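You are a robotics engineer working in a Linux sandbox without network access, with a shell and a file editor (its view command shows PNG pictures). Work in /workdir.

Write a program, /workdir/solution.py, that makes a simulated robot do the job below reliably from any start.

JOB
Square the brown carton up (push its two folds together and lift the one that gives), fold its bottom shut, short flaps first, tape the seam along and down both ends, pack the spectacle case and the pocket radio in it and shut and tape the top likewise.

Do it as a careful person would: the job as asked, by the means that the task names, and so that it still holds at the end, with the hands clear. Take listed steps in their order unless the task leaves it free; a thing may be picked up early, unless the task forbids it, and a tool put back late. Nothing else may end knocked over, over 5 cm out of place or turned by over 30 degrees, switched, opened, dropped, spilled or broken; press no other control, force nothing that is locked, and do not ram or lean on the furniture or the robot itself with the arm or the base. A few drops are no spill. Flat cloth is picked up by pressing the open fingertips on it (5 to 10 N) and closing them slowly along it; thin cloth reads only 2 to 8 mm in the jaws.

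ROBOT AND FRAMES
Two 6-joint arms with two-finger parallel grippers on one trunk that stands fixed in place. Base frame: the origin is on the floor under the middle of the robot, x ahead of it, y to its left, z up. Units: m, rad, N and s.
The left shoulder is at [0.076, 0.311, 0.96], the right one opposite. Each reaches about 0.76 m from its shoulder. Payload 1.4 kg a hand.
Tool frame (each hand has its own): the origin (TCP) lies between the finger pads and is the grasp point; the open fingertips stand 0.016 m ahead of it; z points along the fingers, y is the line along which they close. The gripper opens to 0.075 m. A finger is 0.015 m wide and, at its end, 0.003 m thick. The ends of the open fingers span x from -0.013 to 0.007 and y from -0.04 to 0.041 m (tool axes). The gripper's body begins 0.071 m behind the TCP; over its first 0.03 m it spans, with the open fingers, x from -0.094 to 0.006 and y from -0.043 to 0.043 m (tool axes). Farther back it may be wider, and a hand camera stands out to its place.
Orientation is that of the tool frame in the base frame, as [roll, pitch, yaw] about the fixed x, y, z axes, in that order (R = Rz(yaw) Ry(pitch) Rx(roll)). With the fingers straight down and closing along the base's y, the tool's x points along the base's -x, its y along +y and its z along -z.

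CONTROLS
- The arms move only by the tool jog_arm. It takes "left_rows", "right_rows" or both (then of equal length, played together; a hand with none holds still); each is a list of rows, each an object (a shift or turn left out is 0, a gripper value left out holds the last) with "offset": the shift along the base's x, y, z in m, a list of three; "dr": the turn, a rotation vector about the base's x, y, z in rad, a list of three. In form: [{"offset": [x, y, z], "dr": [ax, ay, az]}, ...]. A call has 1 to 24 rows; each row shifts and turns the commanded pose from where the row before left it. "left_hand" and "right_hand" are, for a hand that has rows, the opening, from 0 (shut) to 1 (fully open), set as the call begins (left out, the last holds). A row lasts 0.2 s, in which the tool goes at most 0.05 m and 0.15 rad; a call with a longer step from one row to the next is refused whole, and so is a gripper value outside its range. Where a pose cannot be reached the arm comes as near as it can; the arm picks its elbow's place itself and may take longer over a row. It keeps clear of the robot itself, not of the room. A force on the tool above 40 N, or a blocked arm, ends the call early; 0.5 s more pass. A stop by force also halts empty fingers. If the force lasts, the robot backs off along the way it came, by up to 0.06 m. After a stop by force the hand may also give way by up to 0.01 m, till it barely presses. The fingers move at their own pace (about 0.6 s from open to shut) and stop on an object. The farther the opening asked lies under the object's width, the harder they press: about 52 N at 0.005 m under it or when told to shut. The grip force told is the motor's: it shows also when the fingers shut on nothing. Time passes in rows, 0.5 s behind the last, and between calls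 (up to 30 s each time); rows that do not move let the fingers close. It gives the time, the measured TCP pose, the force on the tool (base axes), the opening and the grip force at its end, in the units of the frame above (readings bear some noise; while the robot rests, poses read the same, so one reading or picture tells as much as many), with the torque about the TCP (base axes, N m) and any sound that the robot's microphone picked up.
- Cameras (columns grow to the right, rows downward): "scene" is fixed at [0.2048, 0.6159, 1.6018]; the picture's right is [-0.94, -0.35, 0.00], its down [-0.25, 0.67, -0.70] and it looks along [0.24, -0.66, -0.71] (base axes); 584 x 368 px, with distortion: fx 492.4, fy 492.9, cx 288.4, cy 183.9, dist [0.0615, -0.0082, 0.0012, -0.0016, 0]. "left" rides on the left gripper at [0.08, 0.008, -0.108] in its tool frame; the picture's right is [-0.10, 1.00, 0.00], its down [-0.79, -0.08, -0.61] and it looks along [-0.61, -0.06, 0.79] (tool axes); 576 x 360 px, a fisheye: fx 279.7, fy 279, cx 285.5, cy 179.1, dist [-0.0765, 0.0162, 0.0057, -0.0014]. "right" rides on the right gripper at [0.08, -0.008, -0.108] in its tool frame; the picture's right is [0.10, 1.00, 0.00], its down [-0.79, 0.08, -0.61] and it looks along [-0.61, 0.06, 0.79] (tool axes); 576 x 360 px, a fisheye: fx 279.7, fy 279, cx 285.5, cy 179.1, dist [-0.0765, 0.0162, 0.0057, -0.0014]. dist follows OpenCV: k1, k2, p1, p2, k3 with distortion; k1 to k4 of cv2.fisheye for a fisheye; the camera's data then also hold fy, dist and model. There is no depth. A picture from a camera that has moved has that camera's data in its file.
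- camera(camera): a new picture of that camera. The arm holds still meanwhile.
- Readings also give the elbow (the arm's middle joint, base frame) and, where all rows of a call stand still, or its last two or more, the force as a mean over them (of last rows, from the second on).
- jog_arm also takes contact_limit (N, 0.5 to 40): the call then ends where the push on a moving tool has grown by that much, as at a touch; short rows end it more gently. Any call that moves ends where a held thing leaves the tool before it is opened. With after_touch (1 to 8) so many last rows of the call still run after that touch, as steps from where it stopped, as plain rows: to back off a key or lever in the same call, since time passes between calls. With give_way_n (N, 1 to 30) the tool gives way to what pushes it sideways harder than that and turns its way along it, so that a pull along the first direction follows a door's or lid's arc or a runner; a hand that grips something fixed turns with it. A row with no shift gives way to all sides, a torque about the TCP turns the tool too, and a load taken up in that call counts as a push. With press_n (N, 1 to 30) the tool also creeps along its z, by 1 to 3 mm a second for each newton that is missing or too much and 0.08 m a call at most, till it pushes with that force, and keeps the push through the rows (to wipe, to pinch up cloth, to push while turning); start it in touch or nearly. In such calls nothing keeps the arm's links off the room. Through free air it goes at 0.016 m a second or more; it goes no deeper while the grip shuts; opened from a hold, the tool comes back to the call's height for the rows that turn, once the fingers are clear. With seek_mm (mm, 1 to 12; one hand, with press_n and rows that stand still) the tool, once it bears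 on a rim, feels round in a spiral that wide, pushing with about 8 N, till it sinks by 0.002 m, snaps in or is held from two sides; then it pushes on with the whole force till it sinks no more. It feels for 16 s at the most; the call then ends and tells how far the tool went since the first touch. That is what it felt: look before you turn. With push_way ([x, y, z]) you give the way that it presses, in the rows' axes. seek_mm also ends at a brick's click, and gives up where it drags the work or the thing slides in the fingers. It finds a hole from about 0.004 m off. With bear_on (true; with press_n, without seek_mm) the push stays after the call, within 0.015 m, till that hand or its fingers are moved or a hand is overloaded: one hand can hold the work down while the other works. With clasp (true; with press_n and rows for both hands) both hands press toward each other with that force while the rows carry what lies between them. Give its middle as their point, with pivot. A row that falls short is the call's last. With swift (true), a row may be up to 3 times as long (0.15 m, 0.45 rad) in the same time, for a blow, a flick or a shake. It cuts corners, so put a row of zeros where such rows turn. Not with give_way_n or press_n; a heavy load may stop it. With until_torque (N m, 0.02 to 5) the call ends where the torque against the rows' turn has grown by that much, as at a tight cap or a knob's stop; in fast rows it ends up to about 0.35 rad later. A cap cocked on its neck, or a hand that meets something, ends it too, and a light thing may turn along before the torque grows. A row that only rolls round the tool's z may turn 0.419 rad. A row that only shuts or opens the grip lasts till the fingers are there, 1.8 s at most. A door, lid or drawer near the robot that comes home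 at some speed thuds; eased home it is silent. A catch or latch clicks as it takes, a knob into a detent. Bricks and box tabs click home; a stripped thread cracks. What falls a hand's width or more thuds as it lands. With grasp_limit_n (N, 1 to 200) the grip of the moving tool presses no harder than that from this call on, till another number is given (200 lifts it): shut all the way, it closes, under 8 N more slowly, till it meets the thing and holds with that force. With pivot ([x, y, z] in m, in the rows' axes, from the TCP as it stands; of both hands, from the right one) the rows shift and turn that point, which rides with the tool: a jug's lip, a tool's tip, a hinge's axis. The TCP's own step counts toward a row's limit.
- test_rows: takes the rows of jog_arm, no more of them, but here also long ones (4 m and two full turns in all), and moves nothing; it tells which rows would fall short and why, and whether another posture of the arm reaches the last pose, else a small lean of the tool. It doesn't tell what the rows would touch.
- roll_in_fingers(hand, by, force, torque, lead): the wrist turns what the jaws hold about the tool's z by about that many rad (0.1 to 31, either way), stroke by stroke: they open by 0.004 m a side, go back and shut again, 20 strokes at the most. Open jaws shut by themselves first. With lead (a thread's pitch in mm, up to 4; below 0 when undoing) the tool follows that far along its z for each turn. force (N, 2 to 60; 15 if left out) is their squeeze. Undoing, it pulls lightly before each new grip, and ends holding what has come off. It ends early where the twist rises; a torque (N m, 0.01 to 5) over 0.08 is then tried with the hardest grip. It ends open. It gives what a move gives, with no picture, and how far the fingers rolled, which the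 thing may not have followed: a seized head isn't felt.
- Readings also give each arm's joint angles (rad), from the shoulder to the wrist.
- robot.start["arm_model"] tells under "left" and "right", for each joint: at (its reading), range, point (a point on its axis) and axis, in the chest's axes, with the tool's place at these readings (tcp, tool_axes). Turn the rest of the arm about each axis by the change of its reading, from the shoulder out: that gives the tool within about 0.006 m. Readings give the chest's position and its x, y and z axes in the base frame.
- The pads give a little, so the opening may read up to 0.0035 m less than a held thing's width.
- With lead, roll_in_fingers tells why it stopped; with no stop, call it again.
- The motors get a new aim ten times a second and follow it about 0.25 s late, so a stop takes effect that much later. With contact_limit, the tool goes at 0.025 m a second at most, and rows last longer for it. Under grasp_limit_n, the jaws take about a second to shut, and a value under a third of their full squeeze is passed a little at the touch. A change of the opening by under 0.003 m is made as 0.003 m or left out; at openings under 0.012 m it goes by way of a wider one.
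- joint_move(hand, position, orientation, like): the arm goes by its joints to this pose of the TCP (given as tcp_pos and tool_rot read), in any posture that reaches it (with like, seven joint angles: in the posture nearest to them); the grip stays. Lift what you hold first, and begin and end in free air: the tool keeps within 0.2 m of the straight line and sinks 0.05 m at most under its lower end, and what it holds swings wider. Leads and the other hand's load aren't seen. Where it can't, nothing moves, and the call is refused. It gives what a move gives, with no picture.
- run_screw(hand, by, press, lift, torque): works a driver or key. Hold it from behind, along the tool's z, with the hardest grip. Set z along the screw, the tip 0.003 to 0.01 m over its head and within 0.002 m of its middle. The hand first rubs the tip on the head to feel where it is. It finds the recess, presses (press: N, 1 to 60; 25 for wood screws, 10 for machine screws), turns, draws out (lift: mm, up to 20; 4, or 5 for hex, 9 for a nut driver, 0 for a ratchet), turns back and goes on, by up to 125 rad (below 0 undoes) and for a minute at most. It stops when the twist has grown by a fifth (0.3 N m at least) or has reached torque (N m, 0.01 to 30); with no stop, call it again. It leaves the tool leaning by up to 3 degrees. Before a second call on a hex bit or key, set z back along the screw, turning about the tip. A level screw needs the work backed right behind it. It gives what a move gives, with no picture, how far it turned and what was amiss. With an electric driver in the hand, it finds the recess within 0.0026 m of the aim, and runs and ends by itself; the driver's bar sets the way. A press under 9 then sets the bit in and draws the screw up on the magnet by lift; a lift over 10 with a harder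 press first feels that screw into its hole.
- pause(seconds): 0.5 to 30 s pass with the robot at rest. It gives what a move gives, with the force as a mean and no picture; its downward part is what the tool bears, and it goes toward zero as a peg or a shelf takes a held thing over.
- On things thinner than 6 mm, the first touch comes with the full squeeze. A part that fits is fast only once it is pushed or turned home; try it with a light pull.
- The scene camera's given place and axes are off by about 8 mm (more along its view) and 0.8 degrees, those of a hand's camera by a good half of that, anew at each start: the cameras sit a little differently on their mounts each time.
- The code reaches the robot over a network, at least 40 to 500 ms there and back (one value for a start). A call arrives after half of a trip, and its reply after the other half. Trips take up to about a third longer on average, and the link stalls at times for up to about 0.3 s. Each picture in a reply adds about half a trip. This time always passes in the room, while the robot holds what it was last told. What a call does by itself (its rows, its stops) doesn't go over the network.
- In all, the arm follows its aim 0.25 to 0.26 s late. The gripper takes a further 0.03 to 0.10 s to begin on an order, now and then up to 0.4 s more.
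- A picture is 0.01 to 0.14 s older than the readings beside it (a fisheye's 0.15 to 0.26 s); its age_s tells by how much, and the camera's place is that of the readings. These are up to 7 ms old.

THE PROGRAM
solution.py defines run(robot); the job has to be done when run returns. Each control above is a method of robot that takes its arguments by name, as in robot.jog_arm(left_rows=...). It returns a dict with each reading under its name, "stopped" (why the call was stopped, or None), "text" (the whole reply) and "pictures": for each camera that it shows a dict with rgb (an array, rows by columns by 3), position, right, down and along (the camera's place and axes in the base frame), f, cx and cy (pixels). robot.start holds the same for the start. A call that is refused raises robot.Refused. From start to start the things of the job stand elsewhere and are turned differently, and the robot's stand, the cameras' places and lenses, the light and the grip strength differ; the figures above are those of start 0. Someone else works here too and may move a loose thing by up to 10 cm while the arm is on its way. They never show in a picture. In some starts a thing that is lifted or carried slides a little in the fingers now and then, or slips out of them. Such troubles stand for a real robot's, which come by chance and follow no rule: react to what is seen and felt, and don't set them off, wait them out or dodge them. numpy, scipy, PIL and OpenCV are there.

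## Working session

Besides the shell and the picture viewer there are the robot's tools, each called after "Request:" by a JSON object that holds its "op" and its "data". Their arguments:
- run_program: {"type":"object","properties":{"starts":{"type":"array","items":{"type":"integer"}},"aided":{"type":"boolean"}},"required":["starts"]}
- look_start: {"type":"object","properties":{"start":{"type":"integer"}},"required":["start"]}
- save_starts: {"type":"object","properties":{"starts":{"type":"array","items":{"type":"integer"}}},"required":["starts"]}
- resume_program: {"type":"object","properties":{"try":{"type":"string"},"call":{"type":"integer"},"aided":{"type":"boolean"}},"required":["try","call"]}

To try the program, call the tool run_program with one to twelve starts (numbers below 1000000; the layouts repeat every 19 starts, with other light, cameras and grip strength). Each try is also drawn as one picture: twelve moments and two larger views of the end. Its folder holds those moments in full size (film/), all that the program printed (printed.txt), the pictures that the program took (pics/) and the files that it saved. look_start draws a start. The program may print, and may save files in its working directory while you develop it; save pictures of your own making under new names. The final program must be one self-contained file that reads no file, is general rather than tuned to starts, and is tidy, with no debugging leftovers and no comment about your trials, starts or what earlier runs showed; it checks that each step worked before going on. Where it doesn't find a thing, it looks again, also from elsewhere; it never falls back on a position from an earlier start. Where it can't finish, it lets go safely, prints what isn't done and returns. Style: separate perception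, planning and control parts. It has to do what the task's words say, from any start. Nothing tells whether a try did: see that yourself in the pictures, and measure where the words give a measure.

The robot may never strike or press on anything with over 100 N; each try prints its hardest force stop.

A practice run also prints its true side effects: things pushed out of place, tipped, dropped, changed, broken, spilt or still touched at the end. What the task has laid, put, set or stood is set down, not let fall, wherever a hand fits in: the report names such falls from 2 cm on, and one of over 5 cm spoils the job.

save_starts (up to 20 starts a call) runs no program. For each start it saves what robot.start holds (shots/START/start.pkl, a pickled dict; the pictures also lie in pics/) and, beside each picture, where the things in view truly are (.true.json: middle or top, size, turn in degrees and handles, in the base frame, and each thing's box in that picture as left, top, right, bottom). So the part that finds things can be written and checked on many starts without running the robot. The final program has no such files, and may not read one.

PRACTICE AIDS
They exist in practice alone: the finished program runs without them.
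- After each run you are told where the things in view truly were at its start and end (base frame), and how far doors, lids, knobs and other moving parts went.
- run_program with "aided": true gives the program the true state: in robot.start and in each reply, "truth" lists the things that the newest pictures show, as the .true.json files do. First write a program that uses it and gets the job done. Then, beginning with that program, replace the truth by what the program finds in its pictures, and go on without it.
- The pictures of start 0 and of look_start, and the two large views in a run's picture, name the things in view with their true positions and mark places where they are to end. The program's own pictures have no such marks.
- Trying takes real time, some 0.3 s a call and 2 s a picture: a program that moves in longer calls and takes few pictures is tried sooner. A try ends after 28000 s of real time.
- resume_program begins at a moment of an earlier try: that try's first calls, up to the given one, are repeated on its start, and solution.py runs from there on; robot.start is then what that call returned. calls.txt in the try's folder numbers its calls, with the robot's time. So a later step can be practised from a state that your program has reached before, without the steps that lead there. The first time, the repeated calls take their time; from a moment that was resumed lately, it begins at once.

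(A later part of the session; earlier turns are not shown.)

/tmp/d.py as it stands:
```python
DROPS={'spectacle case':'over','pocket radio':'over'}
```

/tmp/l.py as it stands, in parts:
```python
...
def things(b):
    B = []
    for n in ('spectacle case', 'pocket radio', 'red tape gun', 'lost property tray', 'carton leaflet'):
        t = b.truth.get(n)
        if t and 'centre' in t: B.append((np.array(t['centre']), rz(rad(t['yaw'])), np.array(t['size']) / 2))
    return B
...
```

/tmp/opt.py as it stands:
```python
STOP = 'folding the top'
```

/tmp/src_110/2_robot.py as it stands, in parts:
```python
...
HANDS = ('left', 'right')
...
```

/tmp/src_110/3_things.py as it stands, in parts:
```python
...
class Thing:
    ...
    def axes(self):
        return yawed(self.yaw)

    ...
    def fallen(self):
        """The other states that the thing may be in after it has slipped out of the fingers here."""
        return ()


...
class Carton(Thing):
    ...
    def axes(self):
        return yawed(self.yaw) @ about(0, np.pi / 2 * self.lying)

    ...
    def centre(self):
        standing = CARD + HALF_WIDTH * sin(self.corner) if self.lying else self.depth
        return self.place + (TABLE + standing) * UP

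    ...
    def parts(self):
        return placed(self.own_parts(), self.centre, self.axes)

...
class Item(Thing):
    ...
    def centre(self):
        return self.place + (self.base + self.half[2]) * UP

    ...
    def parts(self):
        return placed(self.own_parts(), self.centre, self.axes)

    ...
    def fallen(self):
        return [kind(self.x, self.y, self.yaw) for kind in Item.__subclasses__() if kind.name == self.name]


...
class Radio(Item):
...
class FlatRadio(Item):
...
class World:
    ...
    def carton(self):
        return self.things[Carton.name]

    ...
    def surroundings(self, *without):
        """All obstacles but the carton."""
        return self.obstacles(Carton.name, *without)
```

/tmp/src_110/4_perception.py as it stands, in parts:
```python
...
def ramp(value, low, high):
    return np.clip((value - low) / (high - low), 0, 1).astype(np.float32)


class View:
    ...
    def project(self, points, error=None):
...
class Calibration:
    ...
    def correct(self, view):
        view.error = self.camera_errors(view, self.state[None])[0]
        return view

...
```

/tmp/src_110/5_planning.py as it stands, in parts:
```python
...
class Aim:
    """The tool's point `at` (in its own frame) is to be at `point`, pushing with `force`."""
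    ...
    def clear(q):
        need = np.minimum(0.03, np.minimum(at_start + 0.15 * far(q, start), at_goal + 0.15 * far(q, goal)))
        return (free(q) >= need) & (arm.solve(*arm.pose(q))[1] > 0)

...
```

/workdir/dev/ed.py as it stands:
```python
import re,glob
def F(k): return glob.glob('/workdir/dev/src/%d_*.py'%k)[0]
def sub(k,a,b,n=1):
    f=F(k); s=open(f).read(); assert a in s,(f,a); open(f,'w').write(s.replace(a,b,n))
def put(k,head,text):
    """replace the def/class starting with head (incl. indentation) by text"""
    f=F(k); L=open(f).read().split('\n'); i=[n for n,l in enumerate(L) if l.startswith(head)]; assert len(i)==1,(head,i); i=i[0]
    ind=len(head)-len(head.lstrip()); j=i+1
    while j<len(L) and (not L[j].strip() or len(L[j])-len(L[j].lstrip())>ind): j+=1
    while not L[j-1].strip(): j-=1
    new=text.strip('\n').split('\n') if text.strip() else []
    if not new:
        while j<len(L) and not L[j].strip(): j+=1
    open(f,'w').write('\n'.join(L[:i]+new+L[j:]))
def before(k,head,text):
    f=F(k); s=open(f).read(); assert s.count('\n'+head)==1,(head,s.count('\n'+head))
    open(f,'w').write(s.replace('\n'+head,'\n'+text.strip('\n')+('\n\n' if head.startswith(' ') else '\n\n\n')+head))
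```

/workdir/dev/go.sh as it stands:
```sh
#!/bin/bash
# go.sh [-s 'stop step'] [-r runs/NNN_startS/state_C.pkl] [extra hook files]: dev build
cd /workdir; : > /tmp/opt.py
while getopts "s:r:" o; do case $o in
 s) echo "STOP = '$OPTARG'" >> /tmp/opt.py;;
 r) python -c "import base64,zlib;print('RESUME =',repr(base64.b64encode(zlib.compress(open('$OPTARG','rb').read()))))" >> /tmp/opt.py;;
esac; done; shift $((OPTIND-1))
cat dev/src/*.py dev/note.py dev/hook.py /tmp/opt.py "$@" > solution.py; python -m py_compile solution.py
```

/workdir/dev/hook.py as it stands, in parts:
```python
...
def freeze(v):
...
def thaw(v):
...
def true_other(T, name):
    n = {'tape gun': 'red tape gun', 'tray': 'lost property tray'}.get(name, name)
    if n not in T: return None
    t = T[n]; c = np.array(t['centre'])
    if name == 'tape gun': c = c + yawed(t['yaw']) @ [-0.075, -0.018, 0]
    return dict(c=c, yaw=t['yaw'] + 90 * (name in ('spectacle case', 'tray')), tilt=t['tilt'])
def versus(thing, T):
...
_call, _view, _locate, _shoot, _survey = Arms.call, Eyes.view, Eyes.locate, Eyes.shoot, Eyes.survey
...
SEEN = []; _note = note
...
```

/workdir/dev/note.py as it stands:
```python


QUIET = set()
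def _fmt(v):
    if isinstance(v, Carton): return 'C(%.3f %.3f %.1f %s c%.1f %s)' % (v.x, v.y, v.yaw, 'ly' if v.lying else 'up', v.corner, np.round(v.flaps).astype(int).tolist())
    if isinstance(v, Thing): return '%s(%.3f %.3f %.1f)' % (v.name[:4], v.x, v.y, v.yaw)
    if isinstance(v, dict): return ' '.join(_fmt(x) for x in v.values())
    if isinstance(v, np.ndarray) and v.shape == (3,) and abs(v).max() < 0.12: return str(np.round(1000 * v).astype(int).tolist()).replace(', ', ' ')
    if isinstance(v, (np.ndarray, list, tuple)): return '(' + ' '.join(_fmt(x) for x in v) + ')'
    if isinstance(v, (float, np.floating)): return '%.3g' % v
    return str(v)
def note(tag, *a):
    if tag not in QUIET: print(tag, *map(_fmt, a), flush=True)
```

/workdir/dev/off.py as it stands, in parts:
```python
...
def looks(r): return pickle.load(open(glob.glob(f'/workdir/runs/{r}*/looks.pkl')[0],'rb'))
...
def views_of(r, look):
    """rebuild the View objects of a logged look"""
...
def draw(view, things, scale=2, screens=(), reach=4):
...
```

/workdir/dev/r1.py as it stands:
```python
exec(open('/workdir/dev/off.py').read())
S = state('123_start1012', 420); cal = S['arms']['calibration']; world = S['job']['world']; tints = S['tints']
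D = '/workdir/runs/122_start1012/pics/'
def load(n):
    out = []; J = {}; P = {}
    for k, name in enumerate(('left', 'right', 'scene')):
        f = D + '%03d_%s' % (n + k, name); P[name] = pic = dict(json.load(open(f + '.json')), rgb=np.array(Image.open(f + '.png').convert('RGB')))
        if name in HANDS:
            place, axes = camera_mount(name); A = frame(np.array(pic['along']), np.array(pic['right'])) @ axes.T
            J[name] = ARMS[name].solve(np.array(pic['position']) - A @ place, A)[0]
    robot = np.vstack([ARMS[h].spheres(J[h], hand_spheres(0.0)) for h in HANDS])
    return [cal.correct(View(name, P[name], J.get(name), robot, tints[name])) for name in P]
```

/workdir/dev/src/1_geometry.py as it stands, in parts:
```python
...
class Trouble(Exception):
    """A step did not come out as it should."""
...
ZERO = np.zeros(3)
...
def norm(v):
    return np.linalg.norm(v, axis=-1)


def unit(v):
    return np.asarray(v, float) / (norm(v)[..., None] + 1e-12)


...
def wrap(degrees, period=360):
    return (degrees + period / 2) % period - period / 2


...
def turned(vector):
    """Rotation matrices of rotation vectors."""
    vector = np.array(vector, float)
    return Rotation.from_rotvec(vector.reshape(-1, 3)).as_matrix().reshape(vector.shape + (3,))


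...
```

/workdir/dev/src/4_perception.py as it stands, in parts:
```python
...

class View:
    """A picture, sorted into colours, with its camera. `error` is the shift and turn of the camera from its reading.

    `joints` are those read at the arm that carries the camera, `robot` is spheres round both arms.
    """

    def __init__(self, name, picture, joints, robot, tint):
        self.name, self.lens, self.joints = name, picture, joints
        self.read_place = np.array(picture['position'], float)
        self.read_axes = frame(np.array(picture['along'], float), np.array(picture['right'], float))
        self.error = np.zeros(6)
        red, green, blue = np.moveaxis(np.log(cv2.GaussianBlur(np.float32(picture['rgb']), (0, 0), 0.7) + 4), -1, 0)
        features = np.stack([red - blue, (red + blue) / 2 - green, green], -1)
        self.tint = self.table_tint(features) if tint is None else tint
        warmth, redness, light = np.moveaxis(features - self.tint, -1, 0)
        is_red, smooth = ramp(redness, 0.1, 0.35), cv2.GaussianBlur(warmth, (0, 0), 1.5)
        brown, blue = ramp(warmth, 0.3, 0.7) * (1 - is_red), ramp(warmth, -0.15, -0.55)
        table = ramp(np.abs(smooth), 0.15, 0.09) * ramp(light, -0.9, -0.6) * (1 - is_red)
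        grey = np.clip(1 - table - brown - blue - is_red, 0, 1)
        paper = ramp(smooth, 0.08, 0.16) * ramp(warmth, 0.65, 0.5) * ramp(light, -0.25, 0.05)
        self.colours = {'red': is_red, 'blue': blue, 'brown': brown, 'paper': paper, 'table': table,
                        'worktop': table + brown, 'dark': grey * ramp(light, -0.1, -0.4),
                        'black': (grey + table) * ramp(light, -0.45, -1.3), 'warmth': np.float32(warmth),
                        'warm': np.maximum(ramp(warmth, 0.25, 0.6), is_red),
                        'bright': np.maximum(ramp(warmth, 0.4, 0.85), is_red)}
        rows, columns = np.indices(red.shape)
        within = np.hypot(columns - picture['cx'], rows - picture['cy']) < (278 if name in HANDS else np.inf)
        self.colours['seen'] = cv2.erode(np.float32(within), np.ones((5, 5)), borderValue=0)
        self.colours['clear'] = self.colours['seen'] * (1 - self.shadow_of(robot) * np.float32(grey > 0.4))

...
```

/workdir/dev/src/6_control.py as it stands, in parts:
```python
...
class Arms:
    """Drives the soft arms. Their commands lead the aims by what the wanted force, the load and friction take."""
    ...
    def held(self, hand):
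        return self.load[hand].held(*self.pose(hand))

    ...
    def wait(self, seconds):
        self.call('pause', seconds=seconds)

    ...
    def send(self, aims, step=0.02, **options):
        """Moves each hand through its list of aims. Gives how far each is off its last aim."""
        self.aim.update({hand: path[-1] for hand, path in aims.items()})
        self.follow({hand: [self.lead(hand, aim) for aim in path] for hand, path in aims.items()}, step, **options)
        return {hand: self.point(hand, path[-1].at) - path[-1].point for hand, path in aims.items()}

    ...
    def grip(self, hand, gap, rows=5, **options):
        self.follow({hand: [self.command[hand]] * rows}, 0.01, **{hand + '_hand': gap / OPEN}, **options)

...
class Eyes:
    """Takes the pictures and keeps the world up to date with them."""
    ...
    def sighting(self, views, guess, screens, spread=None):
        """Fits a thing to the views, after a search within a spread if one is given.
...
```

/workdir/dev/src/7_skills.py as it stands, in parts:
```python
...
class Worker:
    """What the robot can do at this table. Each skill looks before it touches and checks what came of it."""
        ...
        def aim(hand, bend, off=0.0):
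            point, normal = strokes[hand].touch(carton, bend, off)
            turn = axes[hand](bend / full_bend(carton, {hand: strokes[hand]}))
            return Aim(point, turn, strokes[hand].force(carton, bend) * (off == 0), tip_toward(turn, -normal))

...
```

View /tmp/a.png

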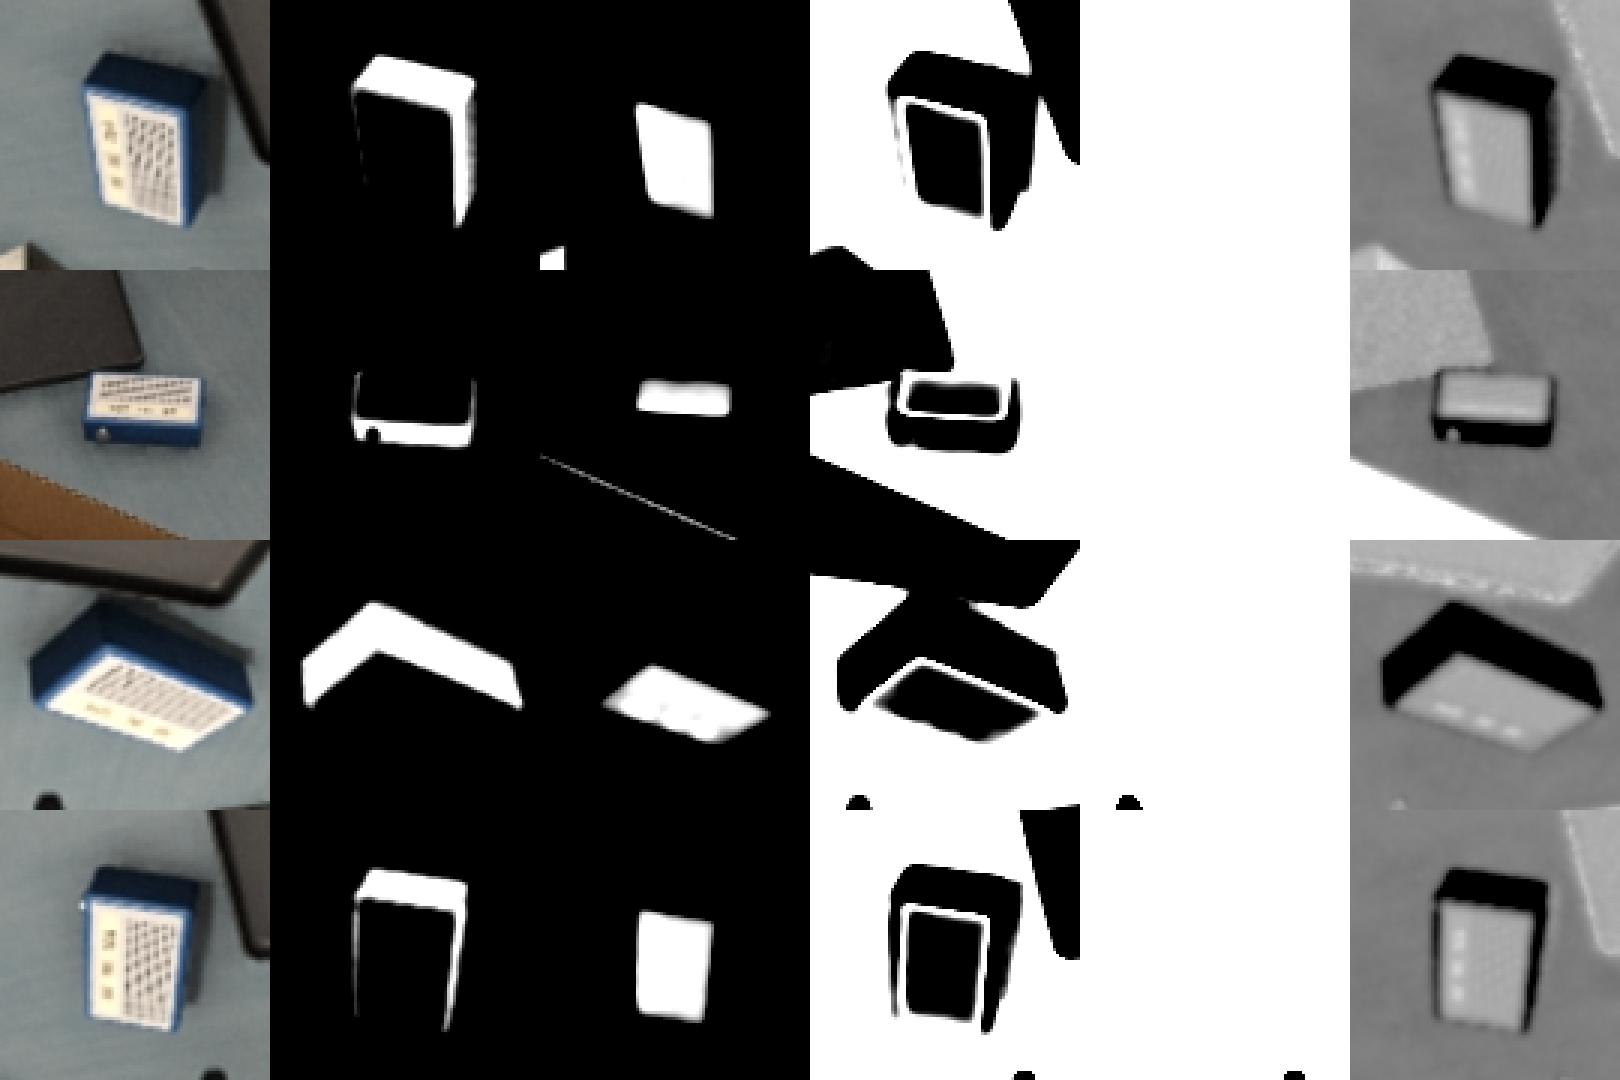

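```bash
cd /workdir/dev; cat > /tmp/e.py <<'E'
from ed import *
before(4, 'class View:', '''
def with_inlays(body, inlay):
    """The map of a body's colour, with those patches of another colour filled in that the body frames."""
    patches = np.uint8(inlay > 0.5)
    count, labels = cv2.connectedComponents(patches)
    rim = patches > cv2.erode(patches, np.ones((3, 3)))
    beside = cv2.dilate(body, np.ones((9, 9)))
    framed = np.bincount(labels[rim], beside[rim] - 0.35, count) > 0
    filled = cv2.dilate(np.float32(framed[labels]), np.ones((3, 3)))
    closed = cv2.morphologyEx(np.maximum(body, filled), cv2.MORPH_CLOSE, np.ones((5, 5)))
    return np.maximum(body, closed * cv2.dilate(filled, np.ones((5, 5))))
''')
sub(4, "self.colours = {'red': is_red, 'blue': blue, 'brown'", "self.colours = {'red': is_red, 'oldblue': blue, 'blue': with_inlays(blue, paper), 'brown'")
E
PYTHONPATH=. python /tmp/e.py
cd /workdir; cat > /tmp/t.py <<'E'
exec(open('/workdir/dev/r1.py').read())
class A: load = {h: None for h in HANDS}
for n in (498, 503, 508, 513, 538, 543):
  for guess in ((0.56, 0.2, 160), (0.55, 0.1, 120)):
    V = load(n); a = A(); a.calibration = thaw(freeze(cal)); w = thaw(freeze(world)); t = Radio(*guess); w.put(t, *t.fallen())
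    e = Eyes(a, w); SEEN.clear(); ok = _locate(e, Radio.name, V); r = w.things[Radio.name]
    print(n, ok, SEEN, type(r).__name__, _fmt(r))
E
python /tmp/t.py; for r in $(ls -d runs/*/looks.pkl); do echo $r; done | wc -l
```

```text
498 True ['0.00/70.7,0.00/70.7,0.00/70.7', '0.50/5.9,0.78/5.6'] FlatRadio pock(0.630 0.107 153.5)
498 True ['0.29/7.3,0.29/7.3,0.12/13.1', '0.50/5.9,0.78/5.6'] FlatRadio pock(0.630 0.107 153.4)
503 True ['0.05/50.8,0.05/50.8,0.08/50.4', '0.64/5.7,0.76/5.7'] FlatRadio pock(0.631 0.106 149.7)
503 True ['0.13/7.4,0.13/7.4,0.18/10.7', '0.64/5.7,0.74/5.7'] FlatRadio pock(0.631 0.106 149.6)
508 True ['0.26/7.8,0.26/7.8,0.28/9.5', '0.61/5.7,1.03/5.6'] FlatRadio pock(0.633 0.101 147.7)
508 True ['0.16/12.0,0.16/12.0,0.40/6.3', '0.61/5.7,1.03/5.6'] FlatRadio pock(0.633 0.101 147.7)
513 True ['0.05/12.3,0.05/12.3,0.14/9.1', '0.62/5.7,0.72/5.7'] FlatRadio pock(0.631 0.106 149.1)
513 True ['0.07/16.1,0.07/16.1,0.17/9.5', '0.62/5.7,0.72/5.7'] FlatRadio pock(0.631 0.106 149.1)
538 True ['0.05/50.9,0.05/50.9,0.16/10.0', '0.61/5.7,0.73/5.7'] FlatRadio pock(0.631 0.106 150.0)
538 True ['0.14/7.5,0.14/7.5,0.20/9.4', '0.61/5.7,0.73/5.7'] FlatRadio pock(0.631 0.106 150.0)
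543 True ['0.15/7.7,0.15/7.7,0.34/13.1', '0.71/5.7,1.01/5.5'] FlatRadio pock(0.632 0.103 147.9)
543 True ['0.14/11.1,0.14/11.1,0.42/6.3', '0.62/5.7,1.01/5.5'] FlatRadio pock(0.632 0.103 147.9)
135
```

```bash
cd /workdir; cat > dev/r2.py <<'E'
exec(open('/workdir/dev/off.py').read())
import sys
class A: pass
rows = []
for f in sorted(glob.glob('/workdir/runs/*/looks.pkl')):
    r = f.split('/')[-2]
    if int(r[:3]) < int(sys.argv[1]): continue
    try: L = pickle.load(open(f, 'rb'))
    except Exception: continue
    for l in L:
        if l['name'] != 'pocket radio' or 'pocket radio' not in l['truth']: continue
        try: V, cal = views_of(r, l)
        except Exception as e: continue
        o = true_other(l['truth'], 'pocket radio'); out = []
        for colour in ('oldblue', 'blue'):
            Radio.colour = FlatRadio.colour = colour
            a = A(); a.load = {h: None for h in HANDS}; a.calibration = thaw(l['cal']); w = thaw(l['world']); args, kw = thaw(l['args'])
            e = Eyes(a, w); SEEN.clear(); ok = _locate(e, Radio.name, [a.calibration.correct(v) for v in V], *args, **kw); t = w.things[Radio.name]
            best = max(float(x.split('/')[0]) for s in SEEN for x in s.split(','))
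            out.append((ok, best, type(t).__name__, 1000 * norm((t.place - o['c'])[:2]), abs(wrap(t.yaw - o['yaw'], 180))))
        rows.append((r, l['call'], l['by'][0], o['tilt'], o['c'][2], out))
        if out[0][0] != out[1][0] or out[0][2] != out[1][2] or abs(out[0][3] - out[1][3]) > 2.5 or abs(out[0][4] - out[1][4]) > 2 or out[1][1] < out[0][1] - 0.08:
            print(r, l['call'], l['by'][0], 't%d z%.3f' % (o['tilt'], o['c'][2]), *['| %s %.2f %s e%.0f y%.1f' % x for x in out], flush=True)
for k in (0, 1):
    O = [x[5][k] for x in rows]; print(len(O), 'ok', sum(o[0] for o in O), 'agree', np.percentile([o[1] for o in O], [5, 25, 50]).round(2), 'err', np.percentile([o[3] for o in O if o[0]], [50, 90, 100]).round(1), 'yaw', np.percentile([o[4] for o in O if o[0]], [50, 90, 100]).round(1))
E
time timeout 560 python dev/r2.py 95
```

```text
095_start21 474 inspect t0 z0.773 | True 0.78 Radio e21 y1.1 | True 0.97 Radio e11 y0.7
095_start22 462 approach t0 z0.770 | True 0.78 Radio e17 y1.4 | False 0.73 Radio e21 y2.0
103_start41 480 approach t0 z0.770 | False 0.80 Radio e10 y1.4 | True 0.98 Radio e9 y0.3
103_start75 417 approach t0 z0.770 | True 0.81 Radio e8 y0.9 | True 0.98 Radio e5 y0.7
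104_start60 463 approach t0 z0.770 | False 0.95 Radio e20 y1.3 | True 1.00 Radio e10 y1.4
109_start68 461 inspect t0 z0.773 | True 0.89 Radio e13 y0.9 | True 0.91 Radio e7 y0.8
115_start1010 462 approach t0 z0.770 | True 0.74 Radio e24 y0.6 | True 0.76 Radio e31 y0.8
125 ok 121 agree [0.72 0.83 0.92] err [ 9.8 17.7 24.4] yaw [0.7 1.8 3.7]
125 ok 122 agree [0.72 0.87 0.95] err [ 9.7 17.6 30.7] yaw [0.7 1.8 3.6]
real	0m47.874s
user	0m47.455s
sys	0m0.523s
```

```bash
cd /workdir; cat > /tmp/t.py <<'E'
exec(open('/workdir/dev/off.py').read())
class A: pass
rows = []
for r, c in (('095_start22', 462), ('115_start1010', 462), ('104_start60', 463)):
    l = [l for l in looks(r) if l['call'] == c][0]; V, cal = views_of(r, l); row = []
    for colour in ('oldblue', 'blue'):
        Radio.colour = colour
        a = A(); a.load = {h: None for h in HANDS}; a.calibration = thaw(l['cal']); w = thaw(l['world']); args, kw = thaw(l['args'])
        g = w.things[Radio.name]
        s = Eyes(a, w).sighting([a.calibration.correct(v) for v in V], g, w.surroundings(Radio.name) + w.carton.parts()); print(r, colour, _fmt(g), _fmt(s.thing), round(s.agreement, 2), round(s.doubt, 4), true_other(l['truth'], 'pocket radio')['c'])
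        for v, R in ((V[0], 70), (V[2], 35)):
            p = np.clip(v.project(s.thing.centre[None])[0].astype(int), R, 2000)
            I = draw(v, [s.thing], 4)[4*(p[1]-R):4*(p[1]+R), 4*(p[0]-R):4*(p[0]+R)]
            row.append(cv2.resize(I, (300, 300), interpolation=cv2.INTER_AREA))
            if colour == 'blue': row.append(cv2.resize(np.repeat(np.uint8(255 * v.colours['blue'])[p[1]-R:p[1]+R, p[0]-R:p[0]+R, None], 3, -1), (300, 300)))
    rows.append(np.hstack(row))
cv2.imwrite('/tmp/a.png', np.vstack(rows))
E
python /tmp/t.py
```

```text
095_start22 oldblue pock(0.342 0.161 -85.0) pock(0.336 0.160 -84.4) 0.78 0.0088 [0.324 0.172 0.77 ]
095_start22 blue pock(0.342 0.161 -85.0) pock(0.336 0.156 -84.7) 0.73 0.0093 [0.324 0.172 0.77 ]
115_start1010 oldblue pock(0.349 0.152 -81.5) pock(0.344 0.146 -79.6) 0.71 0.0092 [0.329 0.166 0.77 ]
115_start1010 blue pock(0.349 0.152 -81.5) pock(0.344 0.140 -79.7) 0.74 0.0095 [0.329 0.166 0.77 ]
104_start60 oldblue pock(0.339 0.177 96.7) pock(0.342 0.133 96.7) 0.95 0.0142 [0.323 0.166 0.77 ]
104_start60 blue pock(0.339 0.177 96.7) pock(0.333 0.168 96.6) 1.0 0.0087 [0.323 0.166 0.77 ]
```

View /tmp/a.png

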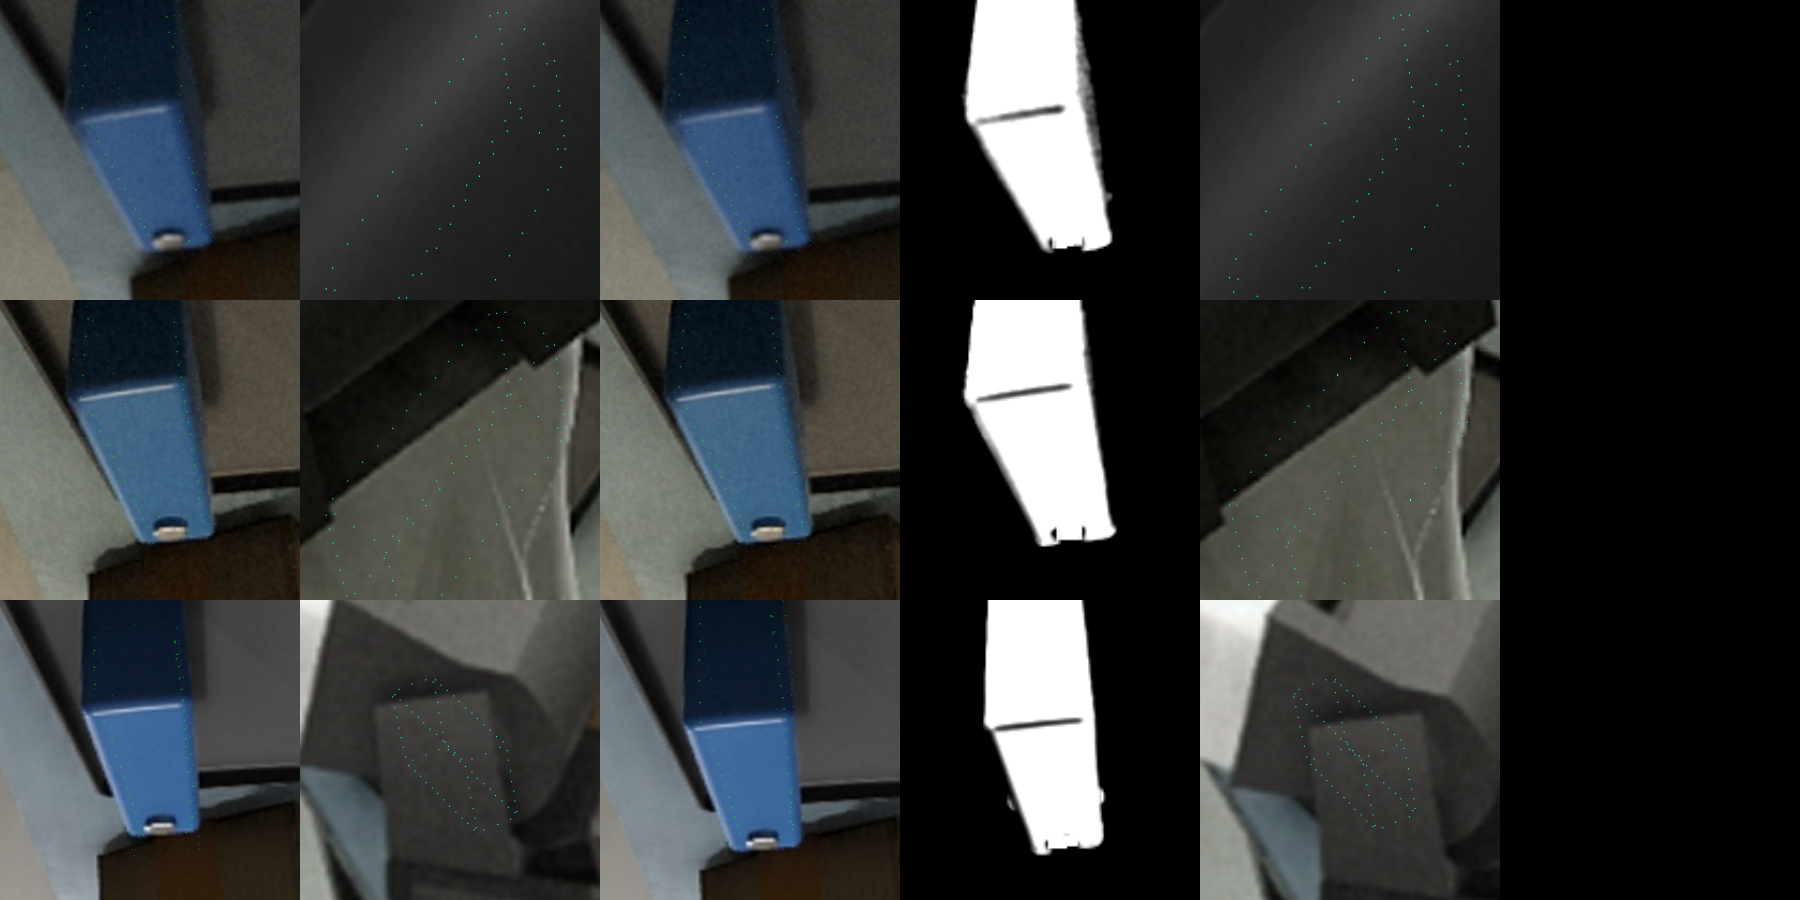

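```bash
cd /workdir; cat > dev/h_drop2.py <<'E'

# test aid: lets the item go, leaning, at a chosen moment
_reach, _sic = Arms.reach, Worker.stand_in_carton
def drop(arms, lean, shift=ZERO):
    a = arms.aim['left']; along = arms.held('left').axes[:, 0]; along = unit(along * [1, 1, 0])
    arms.send({'left': [Aim(a.point + shift, turned(lean * along) @ a.axes, at=a.at)]})
    arms.grip('left', 0.075); arms.wait(1); raise Trouble('test drop')
def sic_(self):
    how = DROPS.get(self.packing.kind.name)
    if how and how[0] == 'early':
        del DROPS[self.packing.kind.name]; drop(self.arms, *how[1:])
    _sic(self)
def reach_(self, aims, *a, **k):
    _reach(self, aims, *a, **k); g = self.load['left']; how = g and DROPS.get(g.kind.name)
    if how and how[0] == 'over' and sys._getframe(1).f_code.co_name == 'stand_in_carton':
        del DROPS[g.kind.name]; drop(self, *how[1:])
Arms.reach, Worker.stand_in_carton = reach_, sic_
MOST = 6; QUIET.discard('look')
E
echo "DROPS = {'pocket radio': ('early', -0.6, np.array([0.05, -0.18, 0]))}" > /tmp/d.py
dev/go.sh -s 'taping the top' -r runs/123_start1012/state_420.pkl /tmp/d.py dev/h_drop2.py
```

```text
(no output)
```

Request:
{"op": "resume_program", "data": {"try": "123_start1012", "call": 420, "aided": true}}

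```text
start 1012: the program ran to its end; ended at 925 s after 192 calls; force stops 0; side effects: none; picture: runs/124_start1012/film.png
truly, at the start (base frame, m): brown carton middle [0.502, 0.021, 0.737], turned -77.0 degrees; spectacle case middle [0.554, 0.228, 0.757], turned 80.0 degrees; brown carton inside top [0.464, 0.012, 0.813], turned -77.0 degrees; pocket radio middle [0.571, 0.308, 0.77], turned 166.0 degrees; brown carton front bottom flap middle [0.42, 0.002, 0.737], turned to 0.0 degrees (shut 90.0, open 0.0); brown carton left bottom flap middle [0.416, 0.037, 0.743], turned to 0.0 degrees (shut 90.0, open 0.0); brown carton back bottom flap middle [0.454, -0.144, 0.746], turned to 0.0 degrees (shut 90.0, open 0.0); brown carton right bottom flap middle [0.466, -0.178, 0.739], turned to -0.0 degrees (shut 90.0, open 0.0); brown carton left wall middle [0.494, 0.055, 0.743], turned to 2.0 degrees (shut 90.0, open 0.0); brown carton back wall middle [0.536, -0.126, 0.746], turned to 178.0 degrees (shut 90.0, open 0.0); brown carton right wall middle [0.544, -0.16, 0.739], turned to 2.0 degrees (shut 90.0, open 0.0); brown carton left top flap middle [0.572, 0.073, 0.743], turned to 0.0 degrees (shut 90.0, open 0.0); brown carton front top flap middle [0.584, 0.039, 0.737], turned to 0.0 degrees (shut 90.0, open 0.0); brown carton back top flap middle [0.617, -0.107, 0.746], turned to 0.0 degrees (shut 90.0, open 0.0)
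truly, at the end (base frame, m): brown carton middle [0.544, -0.023, 0.782], turned -37.0 degrees; spectacle case middle [0.54, -0.082, 0.76], turned 56.0 degrees; pocket radio middle [0.517, -0.131, 0.773], turned 151.0 degrees; brown carton front top flap middle [0.527, -0.045, 0.854], turned to 47.8 degrees (shut 90.0, open 0.0); brown carton back top flap middle [0.468, -0.12, 0.852], turned to 51.3 degrees (shut 90.0, open 0.0); brown carton left top flap middle [0.438, -0.039, 0.821], turned to 94.3 degrees (shut 90.0, open 0.0); brown carton right top flap middle [0.556, -0.127, 0.826], turned to 87.4 degrees (shut 90.0, open 0.0); brown carton back wall middle [0.45, -0.144, 0.782], turned to 89.3 degrees (shut 90.0, open 0.0); brown carton left wall middle [0.408, -0.016, 0.782], turned to 90.7 degrees (shut 90.0, open 0.0); brown carton right wall middle [0.586, -0.151, 0.782], turned to 90.7 degrees (shut 90.0, open 0.0); brown carton left bottom flap middle [0.438, -0.039, 0.74], turned to 89.7 degrees (shut 90.0, open 0.0); brown carton back bottom flap middle [0.473, -0.114, 0.737], turned to 90.0 degrees (shut 90.0, open 0.0); brown carton right bottom flap middle [0.556, -0.127, 0.74], turned to 89.7 degrees (shut 90.0, open 0.0); red tape gun middle [0.525, -0.457, 0.764], turned 46.0 degrees; lost property tray middle [0.563, 0.267, 0.742], turned 78.0 degrees; carton leaflet middle [0.873, -0.244, 0.868], turned -73.0 degrees
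truly, parts that move: brown carton front bottom flap turns from 90 (shut) to 0 (open) degrees: 0 at the start, -1.7 to 90.5 on the way, 90 at the end; brown carton left bottom flap turns from 90 (shut) to 0 (open) degrees: 0 at the start, 0 to 159.2 on the way, 89.7 at the end; brown carton back bottom flap turns from 90 (shut) to 0 (open) degrees: 0 at the start, -8.4 to 90.2 on the way, 90 at the end; brown carton right bottom flap turns from 90 (shut) to 0 (open) degrees: -0 at the start, -0 to 159.8 on the way, 89.7 at the end; brown carton left wall turns from 90 (shut) to 0 (open) degrees: 2 at the start, 2 to 135 on the way, 90.7 at the end; brown carton back wall turns from 90 (shut) to 0 (open) degrees: 178 at the start, 45 to 178 on the way, 89.3 at the end; brown carton right wall turns from 90 (shut) to 0 (open) degrees: 2 at the start, 2 to 135 on the way, 90.7 at the end; brown carton left top flap turns from 90 (shut) to 0 (open) degrees: 0 at the start, 0 to 156.2 on the way, 94.3 at the end
#420 packing the    #426 look ok 1.13/5.5 pock(0.577 0.308 -14.4) ERR 6 0 z0.770 y-0.4 t0 
#435 TROUBLE ['pack', 'sic_', 'drop']
Trouble: test drop.
  #442 look ok 0.97/4.4 C(0.456 -0.121 -53.2 up c90.2 [0, 4, 5, 0]) ERR 5 -2 z0.782 y0.5 t90 c=87 b:90/90/90/- t:0/-0/-0/1
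  #446 look ok 1.03/5.4,1.03/5.4,0.80/5.9 pock(0.635 0.087 -25.1) ERR 7 -3 z0.766 y-1.1 t0 
  #452 look ok 1.16/5.3 pock(0.635 0.085 -24.6) ERR 7 -5 z0.766 y-0.6 t0 
  #463 look ok 0.95/4.4 C(0.456 -0.122 -53.2 up c90.3 [0, 3, 2, 0]) ERR 5 -3 z0.782 y0.5 t90 c=87 b:90/90/90/90 t:0/-0/-0/1
  #481 look ok 0.93/6.6,0.91/6.7,0.56/6.7 pock(0.463 -0.179 -43.8) ERR 9 -6 z0.773 y-0.8 t0 
#481 folding the    #487 look ok 0.82/4.2 C(0.455 -0.121 -53.6 up c90.4 [2, -1, 1, 3]) ERR 4 -2 z0.782 y0.2 t90 c=87 b:90/90/90/90 t:0/-0/-0/1
  #500 look ok 0.88/3.8,0.89/3.8 C(0.429 -0.127 -83.3 up c90.4 [1, -4, 0, 0]) ERR 4 -4 z0.782 y-0.2 t90 c=87 b:90/90/90/90 t:0/-0/-0/1
  #506 look ok 0.76/3.9 0.76/3.9 C(0.429 -0.128 -82.7 up c90.4 [-3, -1, 0, 0]) ERR 3 -5 z0.782 y0.4 t90 c=87 b:90/90/90/90 t:0/-0/-0/1
  #550 look ok 0.95/3.7 C(0.427 -0.123 -82.4 up c90.4 [92, 90, -1, 29]) ERR 5 -3 z0.782 y-0.4 t90 c=87 b:90/90/90/90 t:94/81/31/0
  #569 look ok 0.93/3.7 C(0.426 -0.127 -81.3 up c90.4 [92, 90, 31, 25]) ERR 4 -4 z0.782 y0.2 t90 c=91 b:90/-/90/90 t:94/85/26/32
  #575 look ok 0.85/3.5 C(0.425 -0.129 -81.4 up c90.4 [92, 91, 31, 24]) ERR 3 -6 z0.782 y0.1 t90 c=91 b:90/-/90/90 t:94/85/26/32
  #590 look ok 0.84/3.6,0.18/5.2 C(0.502 -0.088 -39.5 up c90.4 [92, 90, 31, 26]) ERR 3 -7 z0.782 y-0.7 t90 c=91 b:90/90/90/90 t:94/85/26/32
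  #596 look ok 0.83/3.7 C(0.502 -0.084 -40.1 up c90.4 [92, 89, 31, 26]) ERR 3 -3 z0.782 y-1.3 t90 c=91 b:90/90/90/90 t:94/85/26/32
  #612 look ok 0.83/3.7,0.70/3.7 C(0.502 -0.086 -38.2 up c90.4 [92, 89, 49, 46]) ERR 5 -2 z0.782 y-1.0 t90 c=91 b:90/90/-/90 t:94/87/48/51
#612 taping the t end #612 t=925 cpu=23
```

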